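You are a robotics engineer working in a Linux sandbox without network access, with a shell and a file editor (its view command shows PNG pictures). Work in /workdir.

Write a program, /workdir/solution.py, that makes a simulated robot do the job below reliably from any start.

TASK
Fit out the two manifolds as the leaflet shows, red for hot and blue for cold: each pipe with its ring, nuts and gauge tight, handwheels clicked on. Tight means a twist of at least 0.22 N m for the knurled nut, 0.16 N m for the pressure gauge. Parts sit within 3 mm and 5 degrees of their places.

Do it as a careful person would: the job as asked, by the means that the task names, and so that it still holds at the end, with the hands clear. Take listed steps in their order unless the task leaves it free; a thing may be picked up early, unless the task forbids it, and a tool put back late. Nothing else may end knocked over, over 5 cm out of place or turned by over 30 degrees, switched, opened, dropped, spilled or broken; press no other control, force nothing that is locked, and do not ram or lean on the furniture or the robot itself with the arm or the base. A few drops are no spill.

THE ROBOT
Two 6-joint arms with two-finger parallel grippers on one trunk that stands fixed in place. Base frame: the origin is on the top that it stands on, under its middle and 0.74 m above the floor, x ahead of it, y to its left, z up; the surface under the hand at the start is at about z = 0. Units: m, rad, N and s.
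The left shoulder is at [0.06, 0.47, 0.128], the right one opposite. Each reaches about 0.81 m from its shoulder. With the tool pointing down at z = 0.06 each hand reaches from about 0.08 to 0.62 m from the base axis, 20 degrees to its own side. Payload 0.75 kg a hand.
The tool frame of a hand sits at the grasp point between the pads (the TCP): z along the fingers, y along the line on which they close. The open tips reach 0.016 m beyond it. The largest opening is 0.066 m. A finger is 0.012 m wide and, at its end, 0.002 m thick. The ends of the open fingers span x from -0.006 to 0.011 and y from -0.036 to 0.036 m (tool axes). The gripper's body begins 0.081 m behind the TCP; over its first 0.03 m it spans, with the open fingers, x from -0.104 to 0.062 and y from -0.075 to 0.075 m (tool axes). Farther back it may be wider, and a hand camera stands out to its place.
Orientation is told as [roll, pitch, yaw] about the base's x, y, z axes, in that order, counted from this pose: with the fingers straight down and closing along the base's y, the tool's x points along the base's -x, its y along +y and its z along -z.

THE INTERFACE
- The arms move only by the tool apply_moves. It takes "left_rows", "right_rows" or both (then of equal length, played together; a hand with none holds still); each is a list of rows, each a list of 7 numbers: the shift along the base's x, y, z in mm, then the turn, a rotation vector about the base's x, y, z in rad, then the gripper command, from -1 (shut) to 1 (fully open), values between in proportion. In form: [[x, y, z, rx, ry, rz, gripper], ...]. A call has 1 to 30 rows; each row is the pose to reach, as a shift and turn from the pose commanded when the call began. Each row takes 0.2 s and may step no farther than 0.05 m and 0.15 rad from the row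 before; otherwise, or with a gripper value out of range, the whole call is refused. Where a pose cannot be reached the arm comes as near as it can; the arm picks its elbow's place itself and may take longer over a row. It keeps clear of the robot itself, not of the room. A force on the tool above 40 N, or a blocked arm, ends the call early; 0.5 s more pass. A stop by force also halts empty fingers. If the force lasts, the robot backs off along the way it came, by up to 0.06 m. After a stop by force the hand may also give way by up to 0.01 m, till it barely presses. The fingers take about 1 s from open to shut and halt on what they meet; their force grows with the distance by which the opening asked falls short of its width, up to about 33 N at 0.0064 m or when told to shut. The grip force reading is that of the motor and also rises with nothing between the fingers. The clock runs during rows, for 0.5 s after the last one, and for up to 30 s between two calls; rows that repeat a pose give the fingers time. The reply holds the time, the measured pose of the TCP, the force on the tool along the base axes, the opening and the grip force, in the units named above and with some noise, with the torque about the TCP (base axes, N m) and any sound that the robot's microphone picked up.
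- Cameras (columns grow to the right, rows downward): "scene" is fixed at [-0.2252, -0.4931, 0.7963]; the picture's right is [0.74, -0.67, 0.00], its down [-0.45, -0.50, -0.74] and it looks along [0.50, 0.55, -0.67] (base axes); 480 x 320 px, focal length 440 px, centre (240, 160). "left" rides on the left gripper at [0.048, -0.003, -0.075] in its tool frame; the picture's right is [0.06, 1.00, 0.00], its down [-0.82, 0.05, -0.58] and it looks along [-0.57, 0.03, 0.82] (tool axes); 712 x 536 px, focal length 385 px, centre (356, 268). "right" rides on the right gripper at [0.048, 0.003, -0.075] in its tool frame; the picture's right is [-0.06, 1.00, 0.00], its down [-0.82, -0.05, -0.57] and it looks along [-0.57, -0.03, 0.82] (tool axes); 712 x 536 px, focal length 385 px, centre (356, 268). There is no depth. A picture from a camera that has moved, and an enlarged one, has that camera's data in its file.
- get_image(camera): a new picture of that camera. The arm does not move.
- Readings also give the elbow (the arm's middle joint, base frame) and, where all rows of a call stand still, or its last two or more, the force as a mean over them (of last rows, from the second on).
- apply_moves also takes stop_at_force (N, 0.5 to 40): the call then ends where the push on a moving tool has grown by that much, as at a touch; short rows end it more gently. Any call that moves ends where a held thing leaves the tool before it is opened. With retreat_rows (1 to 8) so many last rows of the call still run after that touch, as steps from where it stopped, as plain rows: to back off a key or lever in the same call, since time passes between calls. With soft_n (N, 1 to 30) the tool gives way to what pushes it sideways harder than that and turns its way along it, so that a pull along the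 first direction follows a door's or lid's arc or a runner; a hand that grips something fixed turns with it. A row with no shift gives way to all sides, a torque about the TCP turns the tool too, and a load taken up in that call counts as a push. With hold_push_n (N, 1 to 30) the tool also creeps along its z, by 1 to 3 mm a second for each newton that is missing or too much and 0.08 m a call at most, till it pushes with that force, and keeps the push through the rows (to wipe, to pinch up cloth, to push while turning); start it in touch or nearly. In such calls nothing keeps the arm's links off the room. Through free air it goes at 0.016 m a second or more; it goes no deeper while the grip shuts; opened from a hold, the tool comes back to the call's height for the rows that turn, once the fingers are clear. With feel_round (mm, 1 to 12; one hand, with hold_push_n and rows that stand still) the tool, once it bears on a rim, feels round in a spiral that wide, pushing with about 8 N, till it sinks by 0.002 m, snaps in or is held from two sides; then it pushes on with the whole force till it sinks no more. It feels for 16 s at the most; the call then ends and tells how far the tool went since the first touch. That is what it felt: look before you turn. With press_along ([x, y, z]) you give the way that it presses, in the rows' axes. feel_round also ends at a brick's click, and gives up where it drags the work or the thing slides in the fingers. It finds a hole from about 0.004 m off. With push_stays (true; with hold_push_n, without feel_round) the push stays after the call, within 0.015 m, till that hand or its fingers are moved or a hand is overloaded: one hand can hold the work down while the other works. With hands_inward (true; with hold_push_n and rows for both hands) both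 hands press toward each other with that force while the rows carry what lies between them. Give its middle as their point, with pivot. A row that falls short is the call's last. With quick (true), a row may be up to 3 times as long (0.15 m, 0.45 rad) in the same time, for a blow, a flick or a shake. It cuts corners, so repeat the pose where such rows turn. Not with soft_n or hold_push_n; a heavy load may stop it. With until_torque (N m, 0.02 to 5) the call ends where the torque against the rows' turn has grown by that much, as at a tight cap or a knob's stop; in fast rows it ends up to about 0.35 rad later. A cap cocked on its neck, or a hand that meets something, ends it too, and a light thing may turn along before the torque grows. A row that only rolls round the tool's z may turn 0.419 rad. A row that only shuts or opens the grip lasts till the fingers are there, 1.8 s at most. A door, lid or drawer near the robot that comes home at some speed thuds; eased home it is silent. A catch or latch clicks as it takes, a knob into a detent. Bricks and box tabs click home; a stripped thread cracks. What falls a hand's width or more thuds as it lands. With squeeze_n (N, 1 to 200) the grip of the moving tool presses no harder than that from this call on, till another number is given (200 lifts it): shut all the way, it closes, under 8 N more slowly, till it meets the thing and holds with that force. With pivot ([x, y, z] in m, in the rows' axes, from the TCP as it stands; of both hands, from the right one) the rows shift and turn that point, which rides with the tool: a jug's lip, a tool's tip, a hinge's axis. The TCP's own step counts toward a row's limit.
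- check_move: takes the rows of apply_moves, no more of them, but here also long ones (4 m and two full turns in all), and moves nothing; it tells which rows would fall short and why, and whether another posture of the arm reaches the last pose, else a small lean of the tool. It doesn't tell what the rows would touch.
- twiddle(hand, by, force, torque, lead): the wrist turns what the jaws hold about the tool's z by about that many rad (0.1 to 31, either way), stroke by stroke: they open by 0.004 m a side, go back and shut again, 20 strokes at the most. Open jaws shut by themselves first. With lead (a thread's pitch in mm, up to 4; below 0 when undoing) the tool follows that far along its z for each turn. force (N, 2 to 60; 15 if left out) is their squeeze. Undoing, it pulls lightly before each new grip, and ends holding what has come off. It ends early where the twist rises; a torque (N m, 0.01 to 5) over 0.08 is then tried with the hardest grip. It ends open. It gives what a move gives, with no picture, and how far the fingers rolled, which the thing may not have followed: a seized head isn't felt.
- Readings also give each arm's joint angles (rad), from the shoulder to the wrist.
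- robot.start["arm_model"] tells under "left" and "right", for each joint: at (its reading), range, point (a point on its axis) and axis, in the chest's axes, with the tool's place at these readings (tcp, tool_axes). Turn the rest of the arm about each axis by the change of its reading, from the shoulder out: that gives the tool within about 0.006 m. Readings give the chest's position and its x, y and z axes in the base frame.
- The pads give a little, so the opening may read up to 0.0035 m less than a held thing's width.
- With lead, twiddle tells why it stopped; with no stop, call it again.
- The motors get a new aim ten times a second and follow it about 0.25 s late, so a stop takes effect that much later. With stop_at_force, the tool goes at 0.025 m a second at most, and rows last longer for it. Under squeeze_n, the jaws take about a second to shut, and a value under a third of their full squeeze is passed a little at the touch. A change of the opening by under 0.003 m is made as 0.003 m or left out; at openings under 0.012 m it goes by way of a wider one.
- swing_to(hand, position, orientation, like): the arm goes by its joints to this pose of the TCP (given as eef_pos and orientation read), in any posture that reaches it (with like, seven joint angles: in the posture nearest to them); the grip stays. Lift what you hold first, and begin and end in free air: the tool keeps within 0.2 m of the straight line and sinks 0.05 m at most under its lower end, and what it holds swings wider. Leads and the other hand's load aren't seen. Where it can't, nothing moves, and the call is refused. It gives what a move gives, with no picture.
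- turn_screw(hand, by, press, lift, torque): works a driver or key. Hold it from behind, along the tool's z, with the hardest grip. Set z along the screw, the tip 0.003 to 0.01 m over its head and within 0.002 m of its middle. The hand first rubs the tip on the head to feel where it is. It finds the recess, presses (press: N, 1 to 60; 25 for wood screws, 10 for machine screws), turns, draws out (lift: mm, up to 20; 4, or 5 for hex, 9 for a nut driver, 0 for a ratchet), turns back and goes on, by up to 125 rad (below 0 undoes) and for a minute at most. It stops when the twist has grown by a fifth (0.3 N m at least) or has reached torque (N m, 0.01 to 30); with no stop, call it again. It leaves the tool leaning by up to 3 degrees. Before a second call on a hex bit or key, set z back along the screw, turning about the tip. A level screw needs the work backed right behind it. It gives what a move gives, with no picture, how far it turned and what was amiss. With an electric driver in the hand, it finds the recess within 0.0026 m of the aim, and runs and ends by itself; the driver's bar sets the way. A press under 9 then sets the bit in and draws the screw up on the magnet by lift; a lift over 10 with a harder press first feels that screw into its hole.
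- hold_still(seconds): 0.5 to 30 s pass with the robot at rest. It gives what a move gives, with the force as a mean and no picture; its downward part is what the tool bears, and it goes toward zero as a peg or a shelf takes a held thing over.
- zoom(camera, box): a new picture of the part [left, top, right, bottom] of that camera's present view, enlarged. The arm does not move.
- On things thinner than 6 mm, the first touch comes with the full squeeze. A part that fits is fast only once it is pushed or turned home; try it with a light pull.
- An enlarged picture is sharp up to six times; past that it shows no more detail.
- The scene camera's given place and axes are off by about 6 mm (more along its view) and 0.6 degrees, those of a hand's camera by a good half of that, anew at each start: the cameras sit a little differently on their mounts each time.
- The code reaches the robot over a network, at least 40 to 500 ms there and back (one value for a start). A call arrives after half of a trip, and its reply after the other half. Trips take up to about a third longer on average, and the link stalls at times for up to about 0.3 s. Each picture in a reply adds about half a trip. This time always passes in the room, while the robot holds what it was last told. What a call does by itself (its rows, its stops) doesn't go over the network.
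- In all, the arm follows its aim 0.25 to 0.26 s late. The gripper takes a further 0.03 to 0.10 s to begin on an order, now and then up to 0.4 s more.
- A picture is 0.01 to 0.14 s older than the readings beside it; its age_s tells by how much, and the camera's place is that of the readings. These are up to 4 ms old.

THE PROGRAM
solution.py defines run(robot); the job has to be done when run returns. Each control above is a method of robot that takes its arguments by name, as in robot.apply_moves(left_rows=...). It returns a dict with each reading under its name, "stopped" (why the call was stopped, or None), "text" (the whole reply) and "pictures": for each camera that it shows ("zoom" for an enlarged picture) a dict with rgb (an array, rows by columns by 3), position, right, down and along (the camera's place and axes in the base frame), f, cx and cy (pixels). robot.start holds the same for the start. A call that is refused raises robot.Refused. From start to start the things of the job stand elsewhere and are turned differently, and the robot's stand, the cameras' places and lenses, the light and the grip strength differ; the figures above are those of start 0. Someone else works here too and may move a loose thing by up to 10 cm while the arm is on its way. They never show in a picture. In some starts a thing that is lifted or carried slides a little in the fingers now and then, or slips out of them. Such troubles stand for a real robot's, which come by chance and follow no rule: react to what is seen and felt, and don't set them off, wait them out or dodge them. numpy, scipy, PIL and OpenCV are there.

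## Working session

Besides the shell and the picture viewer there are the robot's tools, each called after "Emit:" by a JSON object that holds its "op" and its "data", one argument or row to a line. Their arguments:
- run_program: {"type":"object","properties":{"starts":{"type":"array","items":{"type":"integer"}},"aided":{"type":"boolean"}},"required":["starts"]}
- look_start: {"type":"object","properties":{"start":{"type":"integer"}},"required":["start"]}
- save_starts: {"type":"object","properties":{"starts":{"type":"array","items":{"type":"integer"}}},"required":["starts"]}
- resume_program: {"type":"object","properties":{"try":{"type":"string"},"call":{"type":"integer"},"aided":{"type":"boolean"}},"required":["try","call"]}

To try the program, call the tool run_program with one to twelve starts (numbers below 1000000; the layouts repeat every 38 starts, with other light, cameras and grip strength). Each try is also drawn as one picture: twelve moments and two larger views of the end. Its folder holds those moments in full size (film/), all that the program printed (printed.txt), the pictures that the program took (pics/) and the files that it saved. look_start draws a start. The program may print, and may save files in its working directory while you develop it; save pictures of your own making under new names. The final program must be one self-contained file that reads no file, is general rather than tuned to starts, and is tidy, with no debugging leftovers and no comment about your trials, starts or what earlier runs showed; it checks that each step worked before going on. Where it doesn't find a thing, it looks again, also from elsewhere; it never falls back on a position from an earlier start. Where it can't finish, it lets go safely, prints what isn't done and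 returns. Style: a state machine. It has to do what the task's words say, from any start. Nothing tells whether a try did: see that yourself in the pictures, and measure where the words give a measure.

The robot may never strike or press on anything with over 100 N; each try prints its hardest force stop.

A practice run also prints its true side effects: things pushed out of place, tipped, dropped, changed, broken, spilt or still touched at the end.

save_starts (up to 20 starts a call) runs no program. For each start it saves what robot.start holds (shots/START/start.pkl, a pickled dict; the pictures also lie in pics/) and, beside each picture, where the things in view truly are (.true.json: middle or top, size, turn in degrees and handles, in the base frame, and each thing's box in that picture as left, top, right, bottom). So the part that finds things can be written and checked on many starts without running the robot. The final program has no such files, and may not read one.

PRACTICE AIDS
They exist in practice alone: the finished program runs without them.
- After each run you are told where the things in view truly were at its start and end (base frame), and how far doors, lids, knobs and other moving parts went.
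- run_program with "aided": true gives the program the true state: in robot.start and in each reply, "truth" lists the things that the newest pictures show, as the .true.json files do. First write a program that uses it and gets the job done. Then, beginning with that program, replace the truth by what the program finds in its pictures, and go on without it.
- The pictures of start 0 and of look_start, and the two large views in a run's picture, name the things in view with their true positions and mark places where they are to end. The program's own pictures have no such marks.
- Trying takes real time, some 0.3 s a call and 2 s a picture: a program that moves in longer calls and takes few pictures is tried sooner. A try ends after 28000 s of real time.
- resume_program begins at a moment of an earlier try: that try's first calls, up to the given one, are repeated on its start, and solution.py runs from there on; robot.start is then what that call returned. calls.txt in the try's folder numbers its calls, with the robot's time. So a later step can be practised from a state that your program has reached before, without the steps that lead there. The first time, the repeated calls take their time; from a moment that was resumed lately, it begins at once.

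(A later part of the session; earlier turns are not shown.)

```bash
cd /workdir; cat src/55_table.py src/35_parts.py
```

```text
# ---------------------------------------------------------------- the table and what stands on it

class Part:
    def __init__(self, kind, T, score=1.0):
        self.kind, self.T, self.score = kind, T, score

    @property
    def at(self):
        return self.T[:3, 3]

    @property
    def axis(self):
        return self.T[:3, 2]

    @property
    def upright(self):
        return self.axis[2] > 0.99

    def marked_down(self, by):
        return Part(self.kind, self.T, self.score - by)

    def adjoins(self, other):
        return norm(self.at - other.at) < sum(max(part.kind.radius, part.kind.half) for part in (self, other)) + 0.025

    def rod(self):
        return self.at - self.kind.half * self.axis, self.at + self.kind.half * self.axis, self.kind.radius


def likeliest(parts):
    return sorted(parts, key=lambda part: -part.score)


def quality(view, eye, points):
    """How well a picture, were it taken from that pose, shows the points: best from near and from above."""
    seen = carry(inverse(eye), points)
    distance = norm(seen)
    steepness = (eye[2, 3] - points[..., 2]) / distance
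    return view.sees(view.pixel(seen)) * (seen[..., 2] > 0.04) * np.minimum(0.35 / distance, 1.5) * steepness ** 2


def disc(radius):
    return cv2.getStructuringElement(cv2.MORPH_ELLIPSE, (2 * radius + 1, 2 * radius + 1))


class Table:
    """Maps where bare wood was seen and which parts are where, and gives the heights that the hands must clear.

    'failed' are the tool's poses at which work on the present seat has gone wrong.
    """
    CELL, CORNER, SIZE = 0.003, np.array([-0.06, -0.72]), (290, 540)
    STEEPNESS, BLOCK_HEIGHT, TALLEST, ELBOW_ROOM, REACH = 2.5, 0.03, 0.22, 0.165, 0.7
    RACK_TOP, RACK_HALF = 0.022, (0.036, 0.026)

    def __init__(self, calibration):
        self.calibration, self.loose, self.mounted, self.failed = calibration, [], [], []
        self.cells = grid(*(self.CORNER[k] + self.CELL * np.arange(self.SIZE[k]) for k in (0, 1)), [0])
        self.seen, self.wood, self.warmth = np.zeros((3, len(self.cells)), np.float32)
        self.trodden, self.holes = np.zeros(self.SIZE, np.uint8), []
        self.ground = self.walls(self.trodden)

    def cell(self, points):
        return np.round((points[..., :2] - self.CORNER) / self.CELL).astype(int).clip(0, np.subtract(self.SIZE, 1))

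    def on_plate(self, points, margin=0.0):
        return np.all(abs(carry(inverse(self.calibration.plate), points)[..., :2]) < np.add(PLATE_HALF, margin), -1)

    def on_rack(self, points, margin=0.0):
        """The rack is known by the holes in which pipes were seen to stand."""
        if len(self.holes) < 2:
            return np.zeros(points.shape[:-1], bool)
        a, b = max(itertools.combinations(self.holes, 2), key=lambda pair: norm(pair[0] - pair[1]))
        along = about_z(np.arctan2(*(b - a)[1::-1]))
        offsets = abs((points - (a + b) / 2) @ along)[..., :2] - (norm(b - a) / 2, 0)
        return np.all(offsets < np.add(self.RACK_HALF, margin), -1)

    def floor(self, points):
        """The height of what a thing at each of these places lies on."""
        return np.maximum(PLATE_TOP * self.on_plate(points), self.RACK_TOP * self.on_rack(points))

    def floors(self, place, margin):
        """The heights of all that a thing at that place may rest on, if it reaches out so far."""
        return set(self.floor(place + np.r_[CIRCLE[::3] * margin, [0 * Z]]).tolist())

    def rods(self, but=None):
        parts = [part.rod() for part in self.loose + self.mounted if part is not but]
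        return moved_rods(self.calibration.plate, MANIFOLDS.rods) + parts

    def rods_around(self, place):
        """What may hide a part at that place: all but itself and what it sits on."""
        return [(a, b, radius) for a, b, radius in self.rods() if norm((a + b - 2 * place)[:2]) > 0.03]

    def walls(self, bare):
        """A wall may stand to either side, beyond the shoulders and the last bare wood."""
        y = self.cells[:, 1].reshape(self.SIZE)
        known = [arm.shoulder[1] + arm.sign * self.ELBOW_ROOM for arm in self.calibration.arms]
        known += y[0, bare.sum(0) > 15].tolist()
        return ((y < min(known)) | (y > max(known))).astype(np.float32)

    def survey(self, view):
        """Notes where a picture shows wood. Wooden blocks show by their warmer colour."""
        weight = quality(view, view.eye, self.cells)
        pixels = view.pixel(carry(inverse(view.eye), self.cells + 0.008 * Z))
        r, g, b = view.sample(cv2.blur(view.rgb, (3, 3)), pixels).T
        total = r + g + b + 8
        brown, red = (r - b) / total, (r - g) / total
        wood = weight * ((brown > 0.05) & (brown < 0.27) & (red > 0.015) & (red < 0.62 * brown) & (total > 50))
        self.seen += weight
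        if (wood > 0.3).sum() > 500:
            self.wood += wood
            self.warmth += wood * (brown + red - np.median((brown + red)[wood > 0.3]))

    def tread(self, part, margin):
        """Takes the table to be bare that far around a part."""
        ends = [self.cell(end)[::-1].tolist() for end in part.rod()[:2]]
        cv2.line(self.trodden, *ends, 1, 2 * int((part.kind.radius + margin) / self.CELL) + 1)

    def map(self):
        """Whatever is neither bare wood nor a known thing may rise steeply."""
        for part in self.loose:
            self.tread(part, 0.01)
            standing = part.kind in PIPES.values() and part.upright and part.score > 0.6
            if standing and all(norm(part.at - hole) > 0.03 for hole in self.holes):
                self.holes.append(part.at.copy())
        known = self.on_plate(self.cells, 0.008) | self.on_rack(self.cells, 0.008) | (self.cells[:, 0] < 0.02)
        known |= self.on_plate(self.cells, 0.045) & self.on_rack(self.cells, 0.045)
        for arm in self.calibration.arms:
            known |= norm((self.cells - arm.shoulder)[:, :2]) < BASE_RADIUS + 0.03
        wood = (self.wood > np.maximum(0.25 * self.seen, 0.08)).reshape(self.SIZE)
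        bare = cv2.medianBlur(self.trodden | wood | known.reshape(self.SIZE), 5)
        bare = cv2.morphologyEx(bare, cv2.MORPH_OPEN, disc(2))
        _, regions, stats, _ = cv2.connectedComponentsWithStats(bare)
        bare &= stats[regions, cv2.CC_STAT_AREA] > 2000
        warm = (~known & (self.warmth > 0.055 * self.wood + 1e-3)).reshape(self.SIZE) & (1 - self.trodden)
        blocks = self.BLOCK_HEIGHT * cv2.morphologyEx(warm, cv2.MORPH_OPEN, disc(4))
        cones = np.minimum(self.STEEPNESS * self.CELL * cv2.distanceTransform(1 - bare, cv2.DIST_L2, 5), self.TALLEST)
        self.ground = np.maximum.reduce([cones, blocks, self.walls(bare & wood)]).astype(np.float32)

    def heights(self, but=None, spare=None):
        """The obstacles, but for one part and its floor, and for what stands upright within 2 cm of the place 'spare'."""
        floors = self.floor(self.cells).reshape(self.SIZE)
        heights = np.maximum(self.ground, floors * (floors > (self.floor(but.at) if but else 0)), dtype=np.float32)
        robot = [(arm.shoulder * (1, 1, 0), arm.shoulder * (1, 1, 0) + top * Z, radius) for arm in self.calibration.arms
                 for top, radius in ((0.027, BASE_RADIUS), (0.17, TURRET_RADIUS))] + [MAST]
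        for a, b, radius in self.rods(but) + robot:
            if spare is None or max(norm((a - spare)[:2]), norm((b - spare)[:2])) > 0.02:
                stamp = np.zeros(self.SIZE, np.float32)
                top = max(a[2], b[2]) + radius * norm(unit(b - a)[:2])
                cv2.line(stamp, self.cell(a)[::-1].tolist(), self.cell(b)[::-1].tolist(), top, round(2 * radius / self.CELL))
                heights = np.maximum(heights, stamp)
        return heights

    # -- finding parts

    def witnesses(self, views, place):
        """The few views that show a place best, each with its weight."""
        rods = self.rods_around(place)
        rated = sorted(((quality(view, view.eye, place), view) for view in views), key=lambda item: -item[0])[:5]
        return [(weight ** 2, view) for weight, view in rated
                if weight > 0.05 and not hidden(place[None], view.eye[:3, 3], rods)[0]]

    @staticmethod
    def rate(witnesses, kind, T, reach, covers=()):
        """Tries shifts of a part along the table, and gives the one that most of its edges bear out."""
        for step, count in ((reach / 5, 5), (reach / 15, 2)):
            shifts = grid(*[step * np.arange(-count, count + 1)] * 2, [0])
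            shown, matched = np.full(len(shifts), 4.0), np.zeros(len(shifts))
            for weight, view in witnesses:
                counts = view.match(kind.shape, inverse(view.eye) @ T, shifts @ view.eye[:3, :3], covers)
                shown, matched = shown + weight * counts[0], matched + weight * counts[1]
            scores = matched / shown
            T = shifted(T, shifts[np.argmax(scores + 0.1 * shown / shown.max() - 0.2 * norm(shifts))])
        return Part(kind, T, scores.max())

    def blobs(self, views, kind, colour, height):
        """Where patches of that colour and about the kind's size are, if they are at that height."""
        places, end = [], np.pi * kind.radius ** 2
        for view in views:
            _, _, stats, middles = cv2.connectedComponentsWithStats(view.paint(colour))
            rays = view.ray(middles) @ view.eye[:3, :3].T
            depths = (height - view.eye[2, 3]) / np.minimum(rays[:, 2], -1e-3)
            areas = stats[:, cv2.CC_STAT_AREA] * (depths / view.f) ** 2
            found = view.eye[:3, 3] + rays * depths[:, None]
            likely = (areas > 0.2 * end) & (areas < 2 * end + 8 * kind.radius * kind.half)
            near = np.min([norm((found - arm.shoulder)[:, :2]) for arm in self.calibration.arms], 0) < self.REACH
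            for place in found[likely & near & (quality(view, view.eye, found) > 0.15)]:
                if self.ground[tuple(self.cell(place))] < 0.07 and all(norm(place - other) > 0.007 for other in places):
                    places.append(place)
        return places

    @staticmethod
    def attitudes(kind, angle):
        """The axes of a part that leans at that angle, each way round."""
        count = int(12 * np.sin(angle) * (1 + kind.half / kind.radius) ** 0.5) * 2 or 1
        yaws = np.arange(count // 2 if kind.two_way and angle > 1.5 else count) * 2 * np.pi / count
        return [about_z(yaw) @ about_y(angle) for yaw in yaws]

    def spot(self, fresh, views, kind, ways, area):
        """All in the fresh views and in the area that may be a part of that kind, lying in one of those ways.

        A grey part that has fallen over can't be told from the plate and its brackets.
        """
        found = []
        for way, floor in itertools.product(ways, (0, PLATE_TOP, self.RACK_TOP)):
            colour, face = (kind.colour, kind.face) if way.angle < 1.2 else (kind.back, 0)
            for place in self.blobs(fresh, kind, colour, floor + way.height + face * np.cos(way.angle)):
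                blends = colour == GREY and way.angle > 0 and self.on_plate(place, 0.02)
                if area(place) and floor in self.floors(place, way.span) and self.vacant(place) and not blends:
                    witnesses = self.witnesses(views, place - face * Z)
                    for axes in self.attitudes(kind, way.angle):
                        part = self.rate(witnesses, kind, pose(axes, place - face * axes[:, 2]), 0.014)
                        found.append(part.marked_down(way.rarity + 0.05 * (floor > 0 and way.angle > 0)))
        return found

    def vacant(self, place):
        return not hidden(place[None] * (1, 1, 0), place + Z, self.rods() + [MAST])[0]

    def examine(self, view, part, reach):
        """Fits a part in a close picture, within 'reach' of where it is thought to be."""
        rods = [rod for rod in self.rods(part) if norm(rod[0] + rod[1] - 2 * part.at) > 0.02]
        rough = self.rate([(1.5, view)], part.kind, part.T, reach, moved_rods(inverse(part.T), rods))
        plumb = abs(part.axis[2]) > 0.99
        sway = 0.01 if plumb else 0.15
        spread = np.diag([2 * MM, 2 * MM, 1.5 * MM, sway, sway, 0.2])
        spread[:3] = part.T[:3, :3].T @ spread[:3]
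        fit = view.best_fit(part.kind.shape, inverse(view.eye) @ rough.T, spread, moved_rods(inverse(rough.T), rods))
        T = view.eye @ fit.T
        axes = part.T[:3, :3] if plumb else about_z(np.arctan2(T[1, 2], T[0, 2])) @ about_y(lean(T[:3, 2]))
        return Part(part.kind, pose(axes, T[:3, 3]), (rough.score + fit.share) / 2)

    def identify(self, view, part):
        """Fits a part in a close picture. Unless it plainly stands upright, tries all the ways that it can lie."""
        kind, guesses = part.kind, []
        found = self.examine(view, part, 0.015).marked_down(0 if part.upright else 0.06)
        if found.score > 0.65 and found.upright:
            return found
        for way in kind.rests + kind.leans:
            for floor in self.floors(part.at, way.span):
                tries = [self.rate([(1.5, view)], kind, pose(axes, (*part.at[:2], floor + way.height)), 0.015)
                         for axes in self.attitudes(kind, way.angle)]
                guesses += [(guess, way.rarity) for guess in likeliest(tries)[:2]]
        guesses.sort(key=lambda item: item[1] - item[0].score)
        other = likeliest(self.examine(view, guess, 0.005).marked_down(rarity) for guess, rarity in guesses[:12])[0]
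        return other if other.score > max(found.score + 0.03, 0.6) else found

    def seated(self, view, part):
        """Whether a part shows on its seat. A red pipe's edge on brass looks like a thin ring, so a ring's face must show."""
        found = self.examine(view, part, 0.003)
        if part.kind is not RING:
            return found.score > 0.5
        face = carry(found.T, np.r_[CIRCLE * 0.0103 + 0.0045 * Z, CIRCLE * 0.0112 + 0.002 * Z])
        rods = [found.rod(), (found.at, found.at + 0.056 * Z, 0.0085)]
        pixels = view.pixel(carry(inverse(view.eye), face[~hidden(face, view.eye[:3, 3], rods)]))
        return found.score > 0.6 and view.sample(view.paint(COPPER), pixels).sum() > 0.53 * view.sees(pixels).sum()


# ---------------------------------------------------------------- the loose parts, about their middles, z up

def pipe_shape(colour):
    shape = Shape()
    shape.outline(-0.0393, 0.0393, 0.008, colour, 16)
    shape.rod(-0.04 * Z, 0.04 * Z, 0.0076)
    for end in (1, -1):
        shape.circle(0.04 * end * Z, Z, 0.0058, DARK, 20, facing=(0, 0.4 * end))
    return shape


def ring_shape():
    shape = Shape()
    shape.outline(-0.0045, 0.0045, 0.0112, COPPER, 48)
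    shape.outline(-0.004, 0.004, 0.0084, COPPER, 24, bore=True)
    return shape


def nut_shape():
    """The nut is a mirror: it is grey only where it faces up, and takes the table's colour elsewhere."""
    shape = Shape()
    shape.rod(-0.0125 * Z, 0.0125 * Z, 0.0142)
    shape.rod(-0.0106 * Z, 0.01 * Z, 0.0165)
    shape.circle(0.0125 * Z, Z, 0.01475, GREY + ROUGH, 28, facing=(0, 0.4))
    shape.circle(0.0125 * Z, Z, 0.0086, GREY + ROUGH, 28, (-1, 0), (0, 0.4))
    shape.circle(-0.0125 * Z, Z, 0.016, GREY + ROUGH, 28, facing=(0, -0.4))
    shape.circle(0.0115 * Z, Z, 0.0157, GREY + ROUGH, 48, (0, 1), (0.75, 0))
    shape.circle(-0.012 * Z, Z, 0.0163, GREY + ROUGH, 48, (0, -1), (0.75, 0))
    for z, radius in ((0.0127, 0.00863), (0.0127, 0.01445), (0.01, 0.0165), (-0.0106, 0.0165)):
        shape.circle(z * Z, Z, radius, ANY, 28)
    for radius in (0.0135, 0.0157):
        shape.circle(-0.0127 * Z, Z, radius, ANY, 28, facing=(0, -0.05))
    return shape


def wheel_shape(colour):
    shape = Shape(1.5 * MM)
    shape.rod(-0.0095 * Z, 0.0095 * Z, 0.019)
    shape.outline(-0.0094, 0.0058, 0.02125, colour, 64, ripple=0.00075)
    shape.circle(0.0097 * Z, Z, 0.0071, colour, 32, (-1, 0))
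    shape.circle(-0.0097 * Z, Z, 0.0045, DARK, 32)
    return shape


def gauge_shape():
    shape = Shape(3.5 * MM)
    shape.rod(-0.001 * Z, 0.019 * Z, 0.0245)
    shape.rod(-0.019 * Z, 0 * Z, 0.011)
    shape.circle(0.0192 * Z, Z, 0.0238, LIGHT + ROUGH, 48, facing=(0, 0.3))
    shape.circle(0.0205 * Z, Z, 0.02505, ANY, 48)
    shape.circle(0.0204 * Z, Z, 0.0218, ANY, 40, facing=(0, 0.05))
    shape.circle(0.0165 * Z, Z, 0.0249, DARK, 32, (0, 1), (0, -0.05))
    for facing in ((0, 0.05), (-0.05, 0)):
        shape.circle(-0.0009 * Z, Z, 0.02475, DARK, 32, (1, -1), facing)
    shape.flanks(0 * Z, 0.015 * Z, 0.025, DARK, 4)
    shape.outline(-0.019, -0.003, 0.0115, GOLD, 16)
    shape.circle(-0.0192 * Z, Z, 0.0062, DARK, 12)
    return shape


# A way to lie: the axis's lean, the middle's height, how rare it is, and how far from the middle its floor may be.
Way = collections.namedtuple('Way', 'angle height rarity span')


class Kind:
    """A kind of part. 'face' is how far up its axis its telling colour lies and 'pinch' how far up it is held.

    'width' is the opening that the gripper reads when it holds one. 'rests' are the ways it can lie, the upright
    one first; 'leans' are further ways, propped up by something. A 'two_way' part is the same either end up.
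    'back' is the colour that shows when it has fallen over.
    """

    def __init__(self, name, colour, shape, radius, half, face, pinch, width, rests, two_way=False, back=None):
        self.name, self.colour, self.shape, self.radius, self.half = name, colour, shape, radius, half
        self.face, self.pinch, self.width, self.two_way = face, pinch, width, two_way
        self.back = colour if back is None else back
        self.rests = [Way(np.radians(angle), height, 0.04 * (angle > 0), 0.008) for angle, height in rests]
        self.leans = [Way(angle, radius * np.sin(angle) + half * abs(np.cos(angle)), 0.1, max(radius, half))
                      for angle in np.radians([20, 40, 60, 75, 115, 135, 160][:4 if two_way else 7])]
        self.opening = min(width + 0.016, FULL_OPENING)


FULL_OPENING = 0.066
NAMES = {RED: 'red', BLUE: 'blue'}
PIPES = {colour: Kind(f'{name} pipe', colour, pipe_shape(colour), 0.008, 0.04, 0.01, 0.014, 0.0144,
                      [(0, 0.044), (90, 0.008)], two_way=True) for colour, name in NAMES.items()}
WHEELS = {colour: Kind(f'{name} handwheel', colour, wheel_shape(colour), 0.022, 0.0095, 0.003, 0.001, 0.041,
                       [(0, 0.0095), (70, 0.023), (180, 0.0095)]) for colour, name in NAMES.items()}
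RING = Kind('ring', COPPER, ring_shape(), 0.0112, 0.0045, 0, 0.002, 0.021, [(0, 0.0045), (90, 0.0112)], two_way=True)
NUT = Kind('nut', GREY, nut_shape(), 0.0165, 0.0125, 0.0125, -0.002, 0.0315, [(0, 0.0125), (90, 0.0165), (180, 0.0125)])
GAUGE = Kind('gauge', LIGHT, gauge_shape(), 0.025, 0.019, 0.019, 0.005, 0.0485,
             [(0, 0.019), (54, 0.021), (90, 0.025), (180, 0.019)], back=DARK)


class Seat:
    """Where on the plate a part goes.

    The heights are those of the part's foot: where it meets the seat, where it may catch on its way down,
    where it lands and where it is home. 'twist' is the torque to read when a threaded part is tight,
    and 'tips' the fingertips' height while they turn it.
    """

    def __init__(self, kind, manifold, y, meets, catches, lands, home, twist=0.0):
        self.kind, self.manifold, self.place = kind, manifold, (TUBE_X[manifold], y)
        self.meets, self.catches, self.lands, self.home, self.twist = meets, catches, lands, home, twist
        self.on_pipe, self.clicks = kind in (RING, NUT), kind in WHEELS.values()
        self.tips = lands + kind.half + kind.pinch - 0.004
        self.rise, self.aside = meets - lands + 0.015, (kind.radius + 0.016) * self.on_pipe
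        self.name = f'{kind.name} on the {"hot" if manifold == RED else "cold"} manifold'


PORTS = list(itertools.product((RED, BLUE), PORT_Y[::-1]))
SEATS = ([Seat(PIPES[colour], colour, y, 0.08, 0.08, 0.06, 0.06) for colour, y in PORTS]
         + [Seat(RING, colour, y, 0.14, 0.14, 0.08, 0.08) for colour, y in PORTS]
         + [Seat(NUT, colour, y, 0.14, 0.124, 0.075, 0.0697, twist=0.37) for colour, y in PORTS]
         + [Seat(WHEELS[colour], colour, STEM_Y, 0.094, 0.094, 0.081, 0.08) for colour in (RED, BLUE)]
         + [Seat(GAUGE, BLUE, NIPPLE_Y, 0.079, 0.079, 0.073, 0.068, twist=0.29)])
```

```bash
cd /workdir; cat src/60_plan.py src/50_survey.py
```

```text
# ---------------------------------------------------------------- planning

PINCH, TIPS = np.array([3.5, 0, 11]) * MM, 0.016
BODY = np.r_[grid(np.linspace(-0.104, 0.062, 15), np.linspace(-0.075, 0.075, 13), [-0.079]),
             grid(np.linspace(-0.104, 0.062, 5), np.linspace(-0.075, 0.075, 5), [-0.111]),
             grid([0.04, 0.068], [-0.022, 0, 0.022], [-0.066, -0.09])]
LINK = 0.035 * np.r_[np.eye(3), -np.eye(3)]
HAND_BALLS = np.array([(x, side * y, z, radius) for side in (1, -1) for x, y, z, radius in
                       ((2, 22, 4, 18), (-29, 25, -74, 27), (2, 30, -54, 37))]) * MM
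STEEPEST, HOVER, HIGHEST, RELAY_COST = 1.05, 0.045, 0.32, 2.5


@functools.lru_cache(32)
def finger_points(opening):
    one = np.vstack([grid(np.linspace(max(-1.5 - 0.37 * t, -25), min(9 + 0.2 * t, 22), 3),
                          (0.1 * t, min(2 + 0.42 * t, 9 + 0.25 * t)), [-t]) for t in (0, 5, 10, 16, 24, 33, 43, 54, 66, 80)])
    one = one * MM + (0, opening / 2, TIPS)
    return np.r_[one, one * (1, -1, 1)]


def part_points(kind, hold):
    rim = CIRCLE[::3] * kind.radius
    return carry(hold, np.r_[rim + kind.half * Z, rim - kind.half * Z])


def hold_at(kind, angle):
    """The pose in the tool of a part that is held with its axis at that angle to the fingers."""
    return pose(about_y(angle) @ DOWN, PINCH) @ pose(at=-kind.pinch * Z)


def tilt(tool):
    return lean(-tool[:3, 2])


def parking(arm):
    return pose(DOWN, arm.shoulder * (1, 1, 0) + (0.28, -0.03 * arm.sign, 0.3))


def hover_over(tool):
    return shifted(tool, HOVER * unit(Z - tool[:3, 2]))


def raised(tool, rise, aside=0.0):
    """The pose so much higher, and drawn back until a pipe under the held part is so far 'aside' of it for the camera."""
    ahead = tool[:3, 0] * (1, 1, 0)
    return shifted(tool, rise * Z - (aside and aside + 0.025 * tool[2, 0]) * ahead / (ahead @ ahead))


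def leeway(arm, tool):
    """How much nearer the arm would let its hand come to its own base or to the mast."""
    balls = carry(tool, HAND_BALLS[:, :3])
    return min((norm(balls - centre) - HAND_BALLS[:, 3]).min() - radius
               for centre, radius in (((*arm.shoulder[:2], 0.054), 0.105), (0.042 * Z, 0.049)))


def ladder(arm, T, top):
    """Joint angles that lift the tool from T to that height, drawing it in or out where the arm needs that."""
    rungs = []
    while T[2, 3] < top - 0.002:
        T = shifted(T, min(0.012 + 0.006 * len(rungs), 0.028, top - T[2, 3]) * Z)
        outward = unit((T[:3, 3] - arm.shoulder) * (1, 1, 0))
        choices = (shifted(T, k * MM * outward) for k in (0, -5, 5, -10, 10, -20, 20, -35, 35))
        T = next((choice for choice in choices if arm.reaches(choice)), None)
        if T is None:
            break
        rungs.append((T[2, 3], arm.joints(T)))
    return rungs


class Terrain:
    """A height map, and the poses and routes that keep a hand clear of it."""
    MARGINS = np.array([-3, -1, 0, 1, 2, 3, 5, 7, 10])

    def __init__(self, table, but=None, spare=None):
        self.table, self.heights = table, table.heights(but, spare)
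        heights = np.where(self.heights > 0, self.heights, np.float32(-1))
        self.layers = np.array([(cv2.dilate if k > 0 else cv2.erode)(heights, disc(abs(k))) + k * table.CELL
                                for k in self.MARGINS.tolist()])

    def clearance(self, points):
        i, j = self.table.cell(points).T
        return np.r_[-6, self.MARGINS][(points[:, 2] > self.layers[:, i, j]).all(1).sum()] * self.table.CELL

    def crowding(self, arm, tool, fingers, passing=False):
        """Near 0 with room to spare, 4 at a touch, more in a collision. Fingers need more room in passing."""
        q = arm.backward(tool)
        places = arm.chain(q)[0]
        corner = arm.shoulder + 0.3 * (about_z(q[0]) @ about_y(q[1]))[:, 2]
        links = np.r_[np.linspace(places[2], places[3], 7), [carry(tool, -0.15 * Z), corner]]
        body = np.r_[carry(tool, BODY), (links[:, None] + LINK).reshape(-1, 3)]
        fingers = carry(tool, fingers)
        wide = min(self.clearance(body), body[:, 2].min())
        if passing:
            return 4 * np.exp(-min(wide, self.clearance(fingers), fingers[:, 2].min()) / 0.007)
        return 4 * np.exp(-np.array([wide / 0.007, self.clearance(fingers) / 0.003, leeway(arm, tool) / 0.006])).sum()

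    def route(self, arm, goal, fingers):
        """The joint path to a pose: straight up, across at the lowest height with room, straight down."""
        start = arm.tool()
        ups, downs = ([(T[2, 3], q)] + ladder(arm, T, HIGHEST) for T, q in ((start, arm.q), (goal, arm.joints(goal))))
        best = np.inf, None
        for height in np.arange(min(start[2, 3], goal[2, 3]), HIGHEST + 0.05, 0.025):
            up, down = ([q for _, q in rungs[:1 + sum(z < height - 0.004 for z, _ in rungs)]] for rungs in (ups, downs))
            swing = np.linspace(up[-1], down[-1], int(abs((down[-1] - up[-1]) * (1, 1, 1, 0.5, 0.5, 0.2)).max() / 0.04) + 2)
            cost = sum(self.crowding(arm, arm.forward(q + arm.errors[:6]), fingers, True) - 0.054 for q in swing)
            if cost + 3 * height < best[0]:
                best = cost + 3 * height, up[1:] + up[-1:] + down[-1:] + down[::-1]
            if cost < 0.1:
                break
        return best[1]

    def rate(self, arm, tool, opening, *above):
        """The cost of working at a pose that is reached from the poses 'above'."""
        if tilt(tool) > STEEPEST or not (arm.reaches(tool, 0.06) and all(arm.reaches(T, 0.04) for T in above)):
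            return np.inf
        q, fingers = arm.backward(tool), finger_points(opening)
        stretch = max(0.95 - min(arm.backward(T)[2] for T in (tool, *above)), 0) / 0.3
        failures = sum(norm(gap(tool, other) * (30, 30, 30, 1, 1, 1)) < 0.5 for other in self.table.failed)
        return (max(self.crowding(arm, T, fingers) for T in (tool, above[0])) + 1.5 * failures
                + 0.8 * tilt(tool) ** 2 + stretch ** 2 + 0.03 * q[5] ** 2 + 3 * max(abs(q[5]) - 2.5, 0))

    def grasps(self, arm, part):
        """For each angle in the hand, the cheapest way to take a part: cost, tool pose and the part's pose in it."""
        kind, found = part.kind, []
        floor = self.table.floor(part.at)
        for angle in np.arange(-3, 3.01, 0.2):
            best = np.inf, None, None
            for flip, spin in itertools.product((np.eye(3), DOWN)[:1 + kind.two_way], SPINS):
                T = part.T @ pose(flip @ about_z(spin))
                tool = T @ inverse(hold_at(kind, angle))
                if tilt(tool) < STEEPEST and abs(tool[2, 1]) < 0.2:
                    lift = max(floor + MM - carry(tool, finger_points(kind.opening))[:, 2].min(), 0)
                    tool = shifted(tool, lift * Z)
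                    cost = self.rate(arm, tool, kind.opening, hover_over(tool)) + (lift / 0.004) ** 2
                    if cost < best[0]:
                        best = cost, tool, inverse(tool) @ T
            if best[0] < np.inf:
                found.append(best)
        return found

    def placing(self, arm, kind, hold, middle, rise, aside=0.0):
        """The cheapest way to bring a held part down, its z up and its middle at a place: cost and tool pose."""
        tools = [pose(about_z(spin), middle) @ inverse(hold) for spin in SPINS]
        return min(((self.rate(arm, tool, kind.opening, raised(tool, rise, aside), raised(tool, rise)), tool)
                    for tool in tools), key=lambda item: item[0])

    def clearings(self, mounter):
        """Free places on the table where the mounting arm can take a part from straight above, the best first."""
        room = cv2.distanceTransform((self.heights == 0).astype(np.uint8), cv2.DIST_L2, 5).ravel() * self.table.CELL
        cells = self.table.cells
        reach = norm((cells - mounter.shoulder)[:, :2])
        worth = np.minimum(room, 0.06) - 0.05 * norm(cells - self.table.calibration.plate[:3, 3])
        worth[(reach < 0.25) | (reach > 0.53) | (cells[:, 0] < 0.1) | (room < 0.035)] = -1
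        places = []
        while len(places) < 12 and worth.max() > -1:
            places.append(cells[worth.argmax()])
            worth[norm(cells - places[-1]) < 0.05] = -1
        return places

    def setting_down(self, arm, part, hold, places):
        """The cheapest way to put a held part in a clearing, best more upright than it lay: cost and tool pose."""
        best = np.inf, None
        for angle, height, *_ in part.kind.rests:
            righted = pose(about_y(angle * np.sign(hold[0, 2])) @ hold[:3, :3], hold[:3, 3])
            gain = lean(part.axis) - angle
            if gain < -0.3 or tilt(righted) > STEEPEST:
                continue
            for rank, place in enumerate(places):
                extra = 0.1 * rank + RELAY_COST * (angle + (angle > 0 and gain < 0.3))
                if best[0] < extra + 0.8 * tilt(righted) ** 2 + 0.5:
                    break
                cost, tool = self.placing(arm, part.kind, righted, place + height * Z, HOVER)
                best = min(best, (cost + extra, tool), key=lambda item: item[0])
        return best


class Scout:
    """Picks the poses from which a hand's camera shows most of what has not been seen well yet."""

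    def __init__(self, table, arms):
        self.table, self.cells = table, grid(np.arange(0, 0.72, 0.025), np.arange(-0.5, 0.8, 0.025), [0])
        self.lookouts = {arm: self.find_lookouts(arm) for arm in arms}
        self.shown = {arm: np.array([quality(arm.camera.sample, T @ arm.camera.mount, self.cells)
                                     for T in self.lookouts[arm]], np.float32) for arm in arms}
        self.focus(np.zeros(3), 1)

    @staticmethod
    def find_lookouts(arm):
        found = []
        for heading, reach, pitch, roll in grid(np.radians(np.arange(-75, 16, 15)) * arm.sign, [0.24, 0.32, 0.4, 0.47],
                                                [-0.3, 0, 0.3], [-2.6, -1.5, 0, 1.5, 2.6]):
            T = pose(about_z(heading) @ about_y(-pitch) @ about_z(roll) @ DOWN,
                     arm.shoulder * (1, 1, 0) + about_z(heading) @ (reach, 0, 0.28))
            if arm.reaches(T, 0.1):
                found.append(T)
        return found

    def focus(self, centre, radius):
        """Forgets the pictures so far, and wants to see the table around a place."""
        self.need = 1 / (1 + (norm((self.cells - centre)[:, :2]) / radius) ** 4)
        self.centre, self.radius, self.views, self.used, self.rounds = centre, radius, [], 0, 0

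    def covers(self, places):
        """Whether the places are in the area that is searched, which widens round by round."""
        return norm((places - self.centre)[..., :2]) < min(2 * self.radius, 0.46) + 0.025 * self.rounds

    def best(self, arm, terrain, need):
        """The gain and the pose of the arm's best lookout that is clear of the terrain."""
        gains = self.shown[arm] @ need
        for k, T in enumerate(self.lookouts[arm]):
            gains[k] *= 1 - 0.03 * abs(arm.backward(T) - arm.q).sum()
            gains[k] *= all(view.arm is not arm or norm(gap(view.eye, T @ arm.camera.mount) * (8, 8, 8, 1, 1, 1)) > 0.4
                            for view in self.views)
        for k in np.argsort(-gains):
            if terrain.crowding(arm, self.lookouts[arm][k], finger_points(FULL_OPENING), True) < 0.3:
                return gains[k], self.lookouts[arm][k]
        raise Halt('no lookout is clear')

    def note(self, view):
        self.views.append(view)
        shown = ~hidden(self.cells + 0.015 * Z, view.eye[:3, 3], self.table.rods())
        self.need *= 1 - 0.6 * shown * np.minimum(quality(view, view.eye, self.cells), 1)


# ---------------------------------------------------------------- calibration

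class Calibration:
    """Finds the plate's pose and both arms' errors from every sight of the plate so far."""
    UNEXPLAINED = np.diag([0.5 * MM] * 3 + [0.002] * 3) ** 2

    def __init__(self, arms):
        self.arms, self.sights, self.place = arms, [], None
        self.spread = np.r_[0.2, 0.2, 1, np.tile(Arm.ERROR_SPREAD, len(arms))]
        self.cover = np.diag(self.spread ** 2)

    @property
    def plate(self):
        return pose(about_z(self.place[2]), (*self.place[:2], 0))

    def count(self, arm):
        return sum(sight[0] is arm for sight in self.sights)

    def predict(self, arm, q):
        """The tool's pose in the plate's frame, and how each of the unknowns nudges it."""
        tool, effects = arm.modelled(q)
        tool = inverse(self.plate) @ tool
        J = np.zeros((6, len(self.spread)))
        J[:, :3] = -lever(inverse(tool))[:, [0, 1, 5]] @ about_z(-self.place[2])
        first = 3 + 13 * self.arms.index(arm)
        J[:, first:first + 13] = effects
        return tool, J

    def solve(self):
        for _ in range(3):
            values = np.r_[0, 0, 0, np.concatenate([arm.errors for arm in self.arms])]
            H, pull = np.diag(self.spread ** -2.0), -values / self.spread ** 2
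            for arm, q, seen, certainty in self.sights:
                tool, J = self.predict(arm, q)
                miss = gap(tool, seen)
                weighed = J.T @ certainty / (1 + miss @ certainty @ miss / 40)
                H, pull = H + weighed @ J, pull + weighed @ miss
            self.cover = np.linalg.inv(H)
            step = self.cover @ pull
            self.place = self.place + step[:3]
            for k, arm in enumerate(self.arms):
                arm.errors = arm.errors + step[3 + 13 * k:16 + 13 * k]

    def doubt(self, arm, q):
        """The covariance of the tool's nudge against the plate."""
        J = self.predict(arm, q)[1]
        return J @ self.cover @ J.T + self.UNEXPLAINED

    @staticmethod
    def hunt(view, match, T, spread, rods=()):
        """Fits the plate from where its colours lie, and from places around that until a fit is good."""
        start, fits = match.refine(T, spread), []
        for shift in [(0, 0), (1, 0), (-1, 0), (0, 1), (0, -1)]:
            step = np.linalg.solve(spread, np.r_[0.008 * np.array(shift), 0, 0, 0, 0])
            fits.append(view.fit(MANIFOLDS, T, spread, (14, 10, 8, 6, 4, 4, 3, 2, 2), rods, start + step))
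            if not 0.15 < fits[-1].share < 0.6:
                break
        return max(fits, key=lambda fit: fit.found * fit.share)

    def search(self, view):
        """Looks for the plate all over a picture."""
        match, spread = ColourMatch(view), np.diag([0.015, 0.015, 0.015, 0.08, 0.08, 0.08])
        fits = [self.hunt(view, match, T, spread) for T in match.anywhere(inverse(view.eye))]
        return max(fits, key=lambda fit: fit.found * fit.share)

    def track(self, view, rods):
        """Looks for the plate where it should be."""
        tool = self.predict(view.arm, view.q)[0]
        T = inverse(tool @ view.arm.camera.mount)
        spread = 2 * lever(tool) @ np.linalg.cholesky(self.doubt(view.arm, view.q))
        fit = view.fit(MANIFOLDS, T, spread, (10, 8, 6, 4, 3, 2, 2), rods)
        if 0 < fit.share < 0.6 and self.count(view.arm) < 5:
            fit = max(fit, self.hunt(view, ColourMatch(view), T, spread, rods), key=lambda f: f.found * f.share)
        return fit

    def sight(self, view, rods=()):
        """Learns from the plate in a picture; 'rods' are what may hide it. Tells whether it was seen."""
        arm = view.arm
        fit = self.search(view) if self.place is None else self.track(view, rods)
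        if fit.share < 0.5 or fit.found < (50 if self.count(arm) else 150):
            return False
        loose = np.diag([0.01] * 3 + [0.05] * 3)
        fit = view.fit(MANIFOLDS, fit.T, loose, (2, 2, 1.5), rods)
        seen = inverse(arm.camera.mount @ fit.T)
        if self.place is None:
            plate = view.eye @ fit.T
            self.place = np.r_[plate[:2, 3], np.arctan2(plate[1, 0], plate[0, 0])]
        to_tool = lever(inverse(seen))
        cover = to_tool @ np.linalg.inv(fit.certainty / 3 + np.linalg.inv(4 * loose ** 2)) @ to_tool.T
        miss = gap(self.predict(arm, view.q)[0], seen)
        if self.count(arm) > 3 and miss @ np.linalg.solve(cover + self.doubt(arm, view.q), miss) > 100:
            return False
        certainty = np.linalg.inv(cover + self.UNEXPLAINED)
        self.sights.append((arm, view.q, seen, certainty))
        self.solve()
        arm.slack = self.UNEXPLAINED @ certainty @ gap(self.predict(arm, view.q)[0], seen)
        arm.slack_at = view.q
        locate(view)
        return True
```

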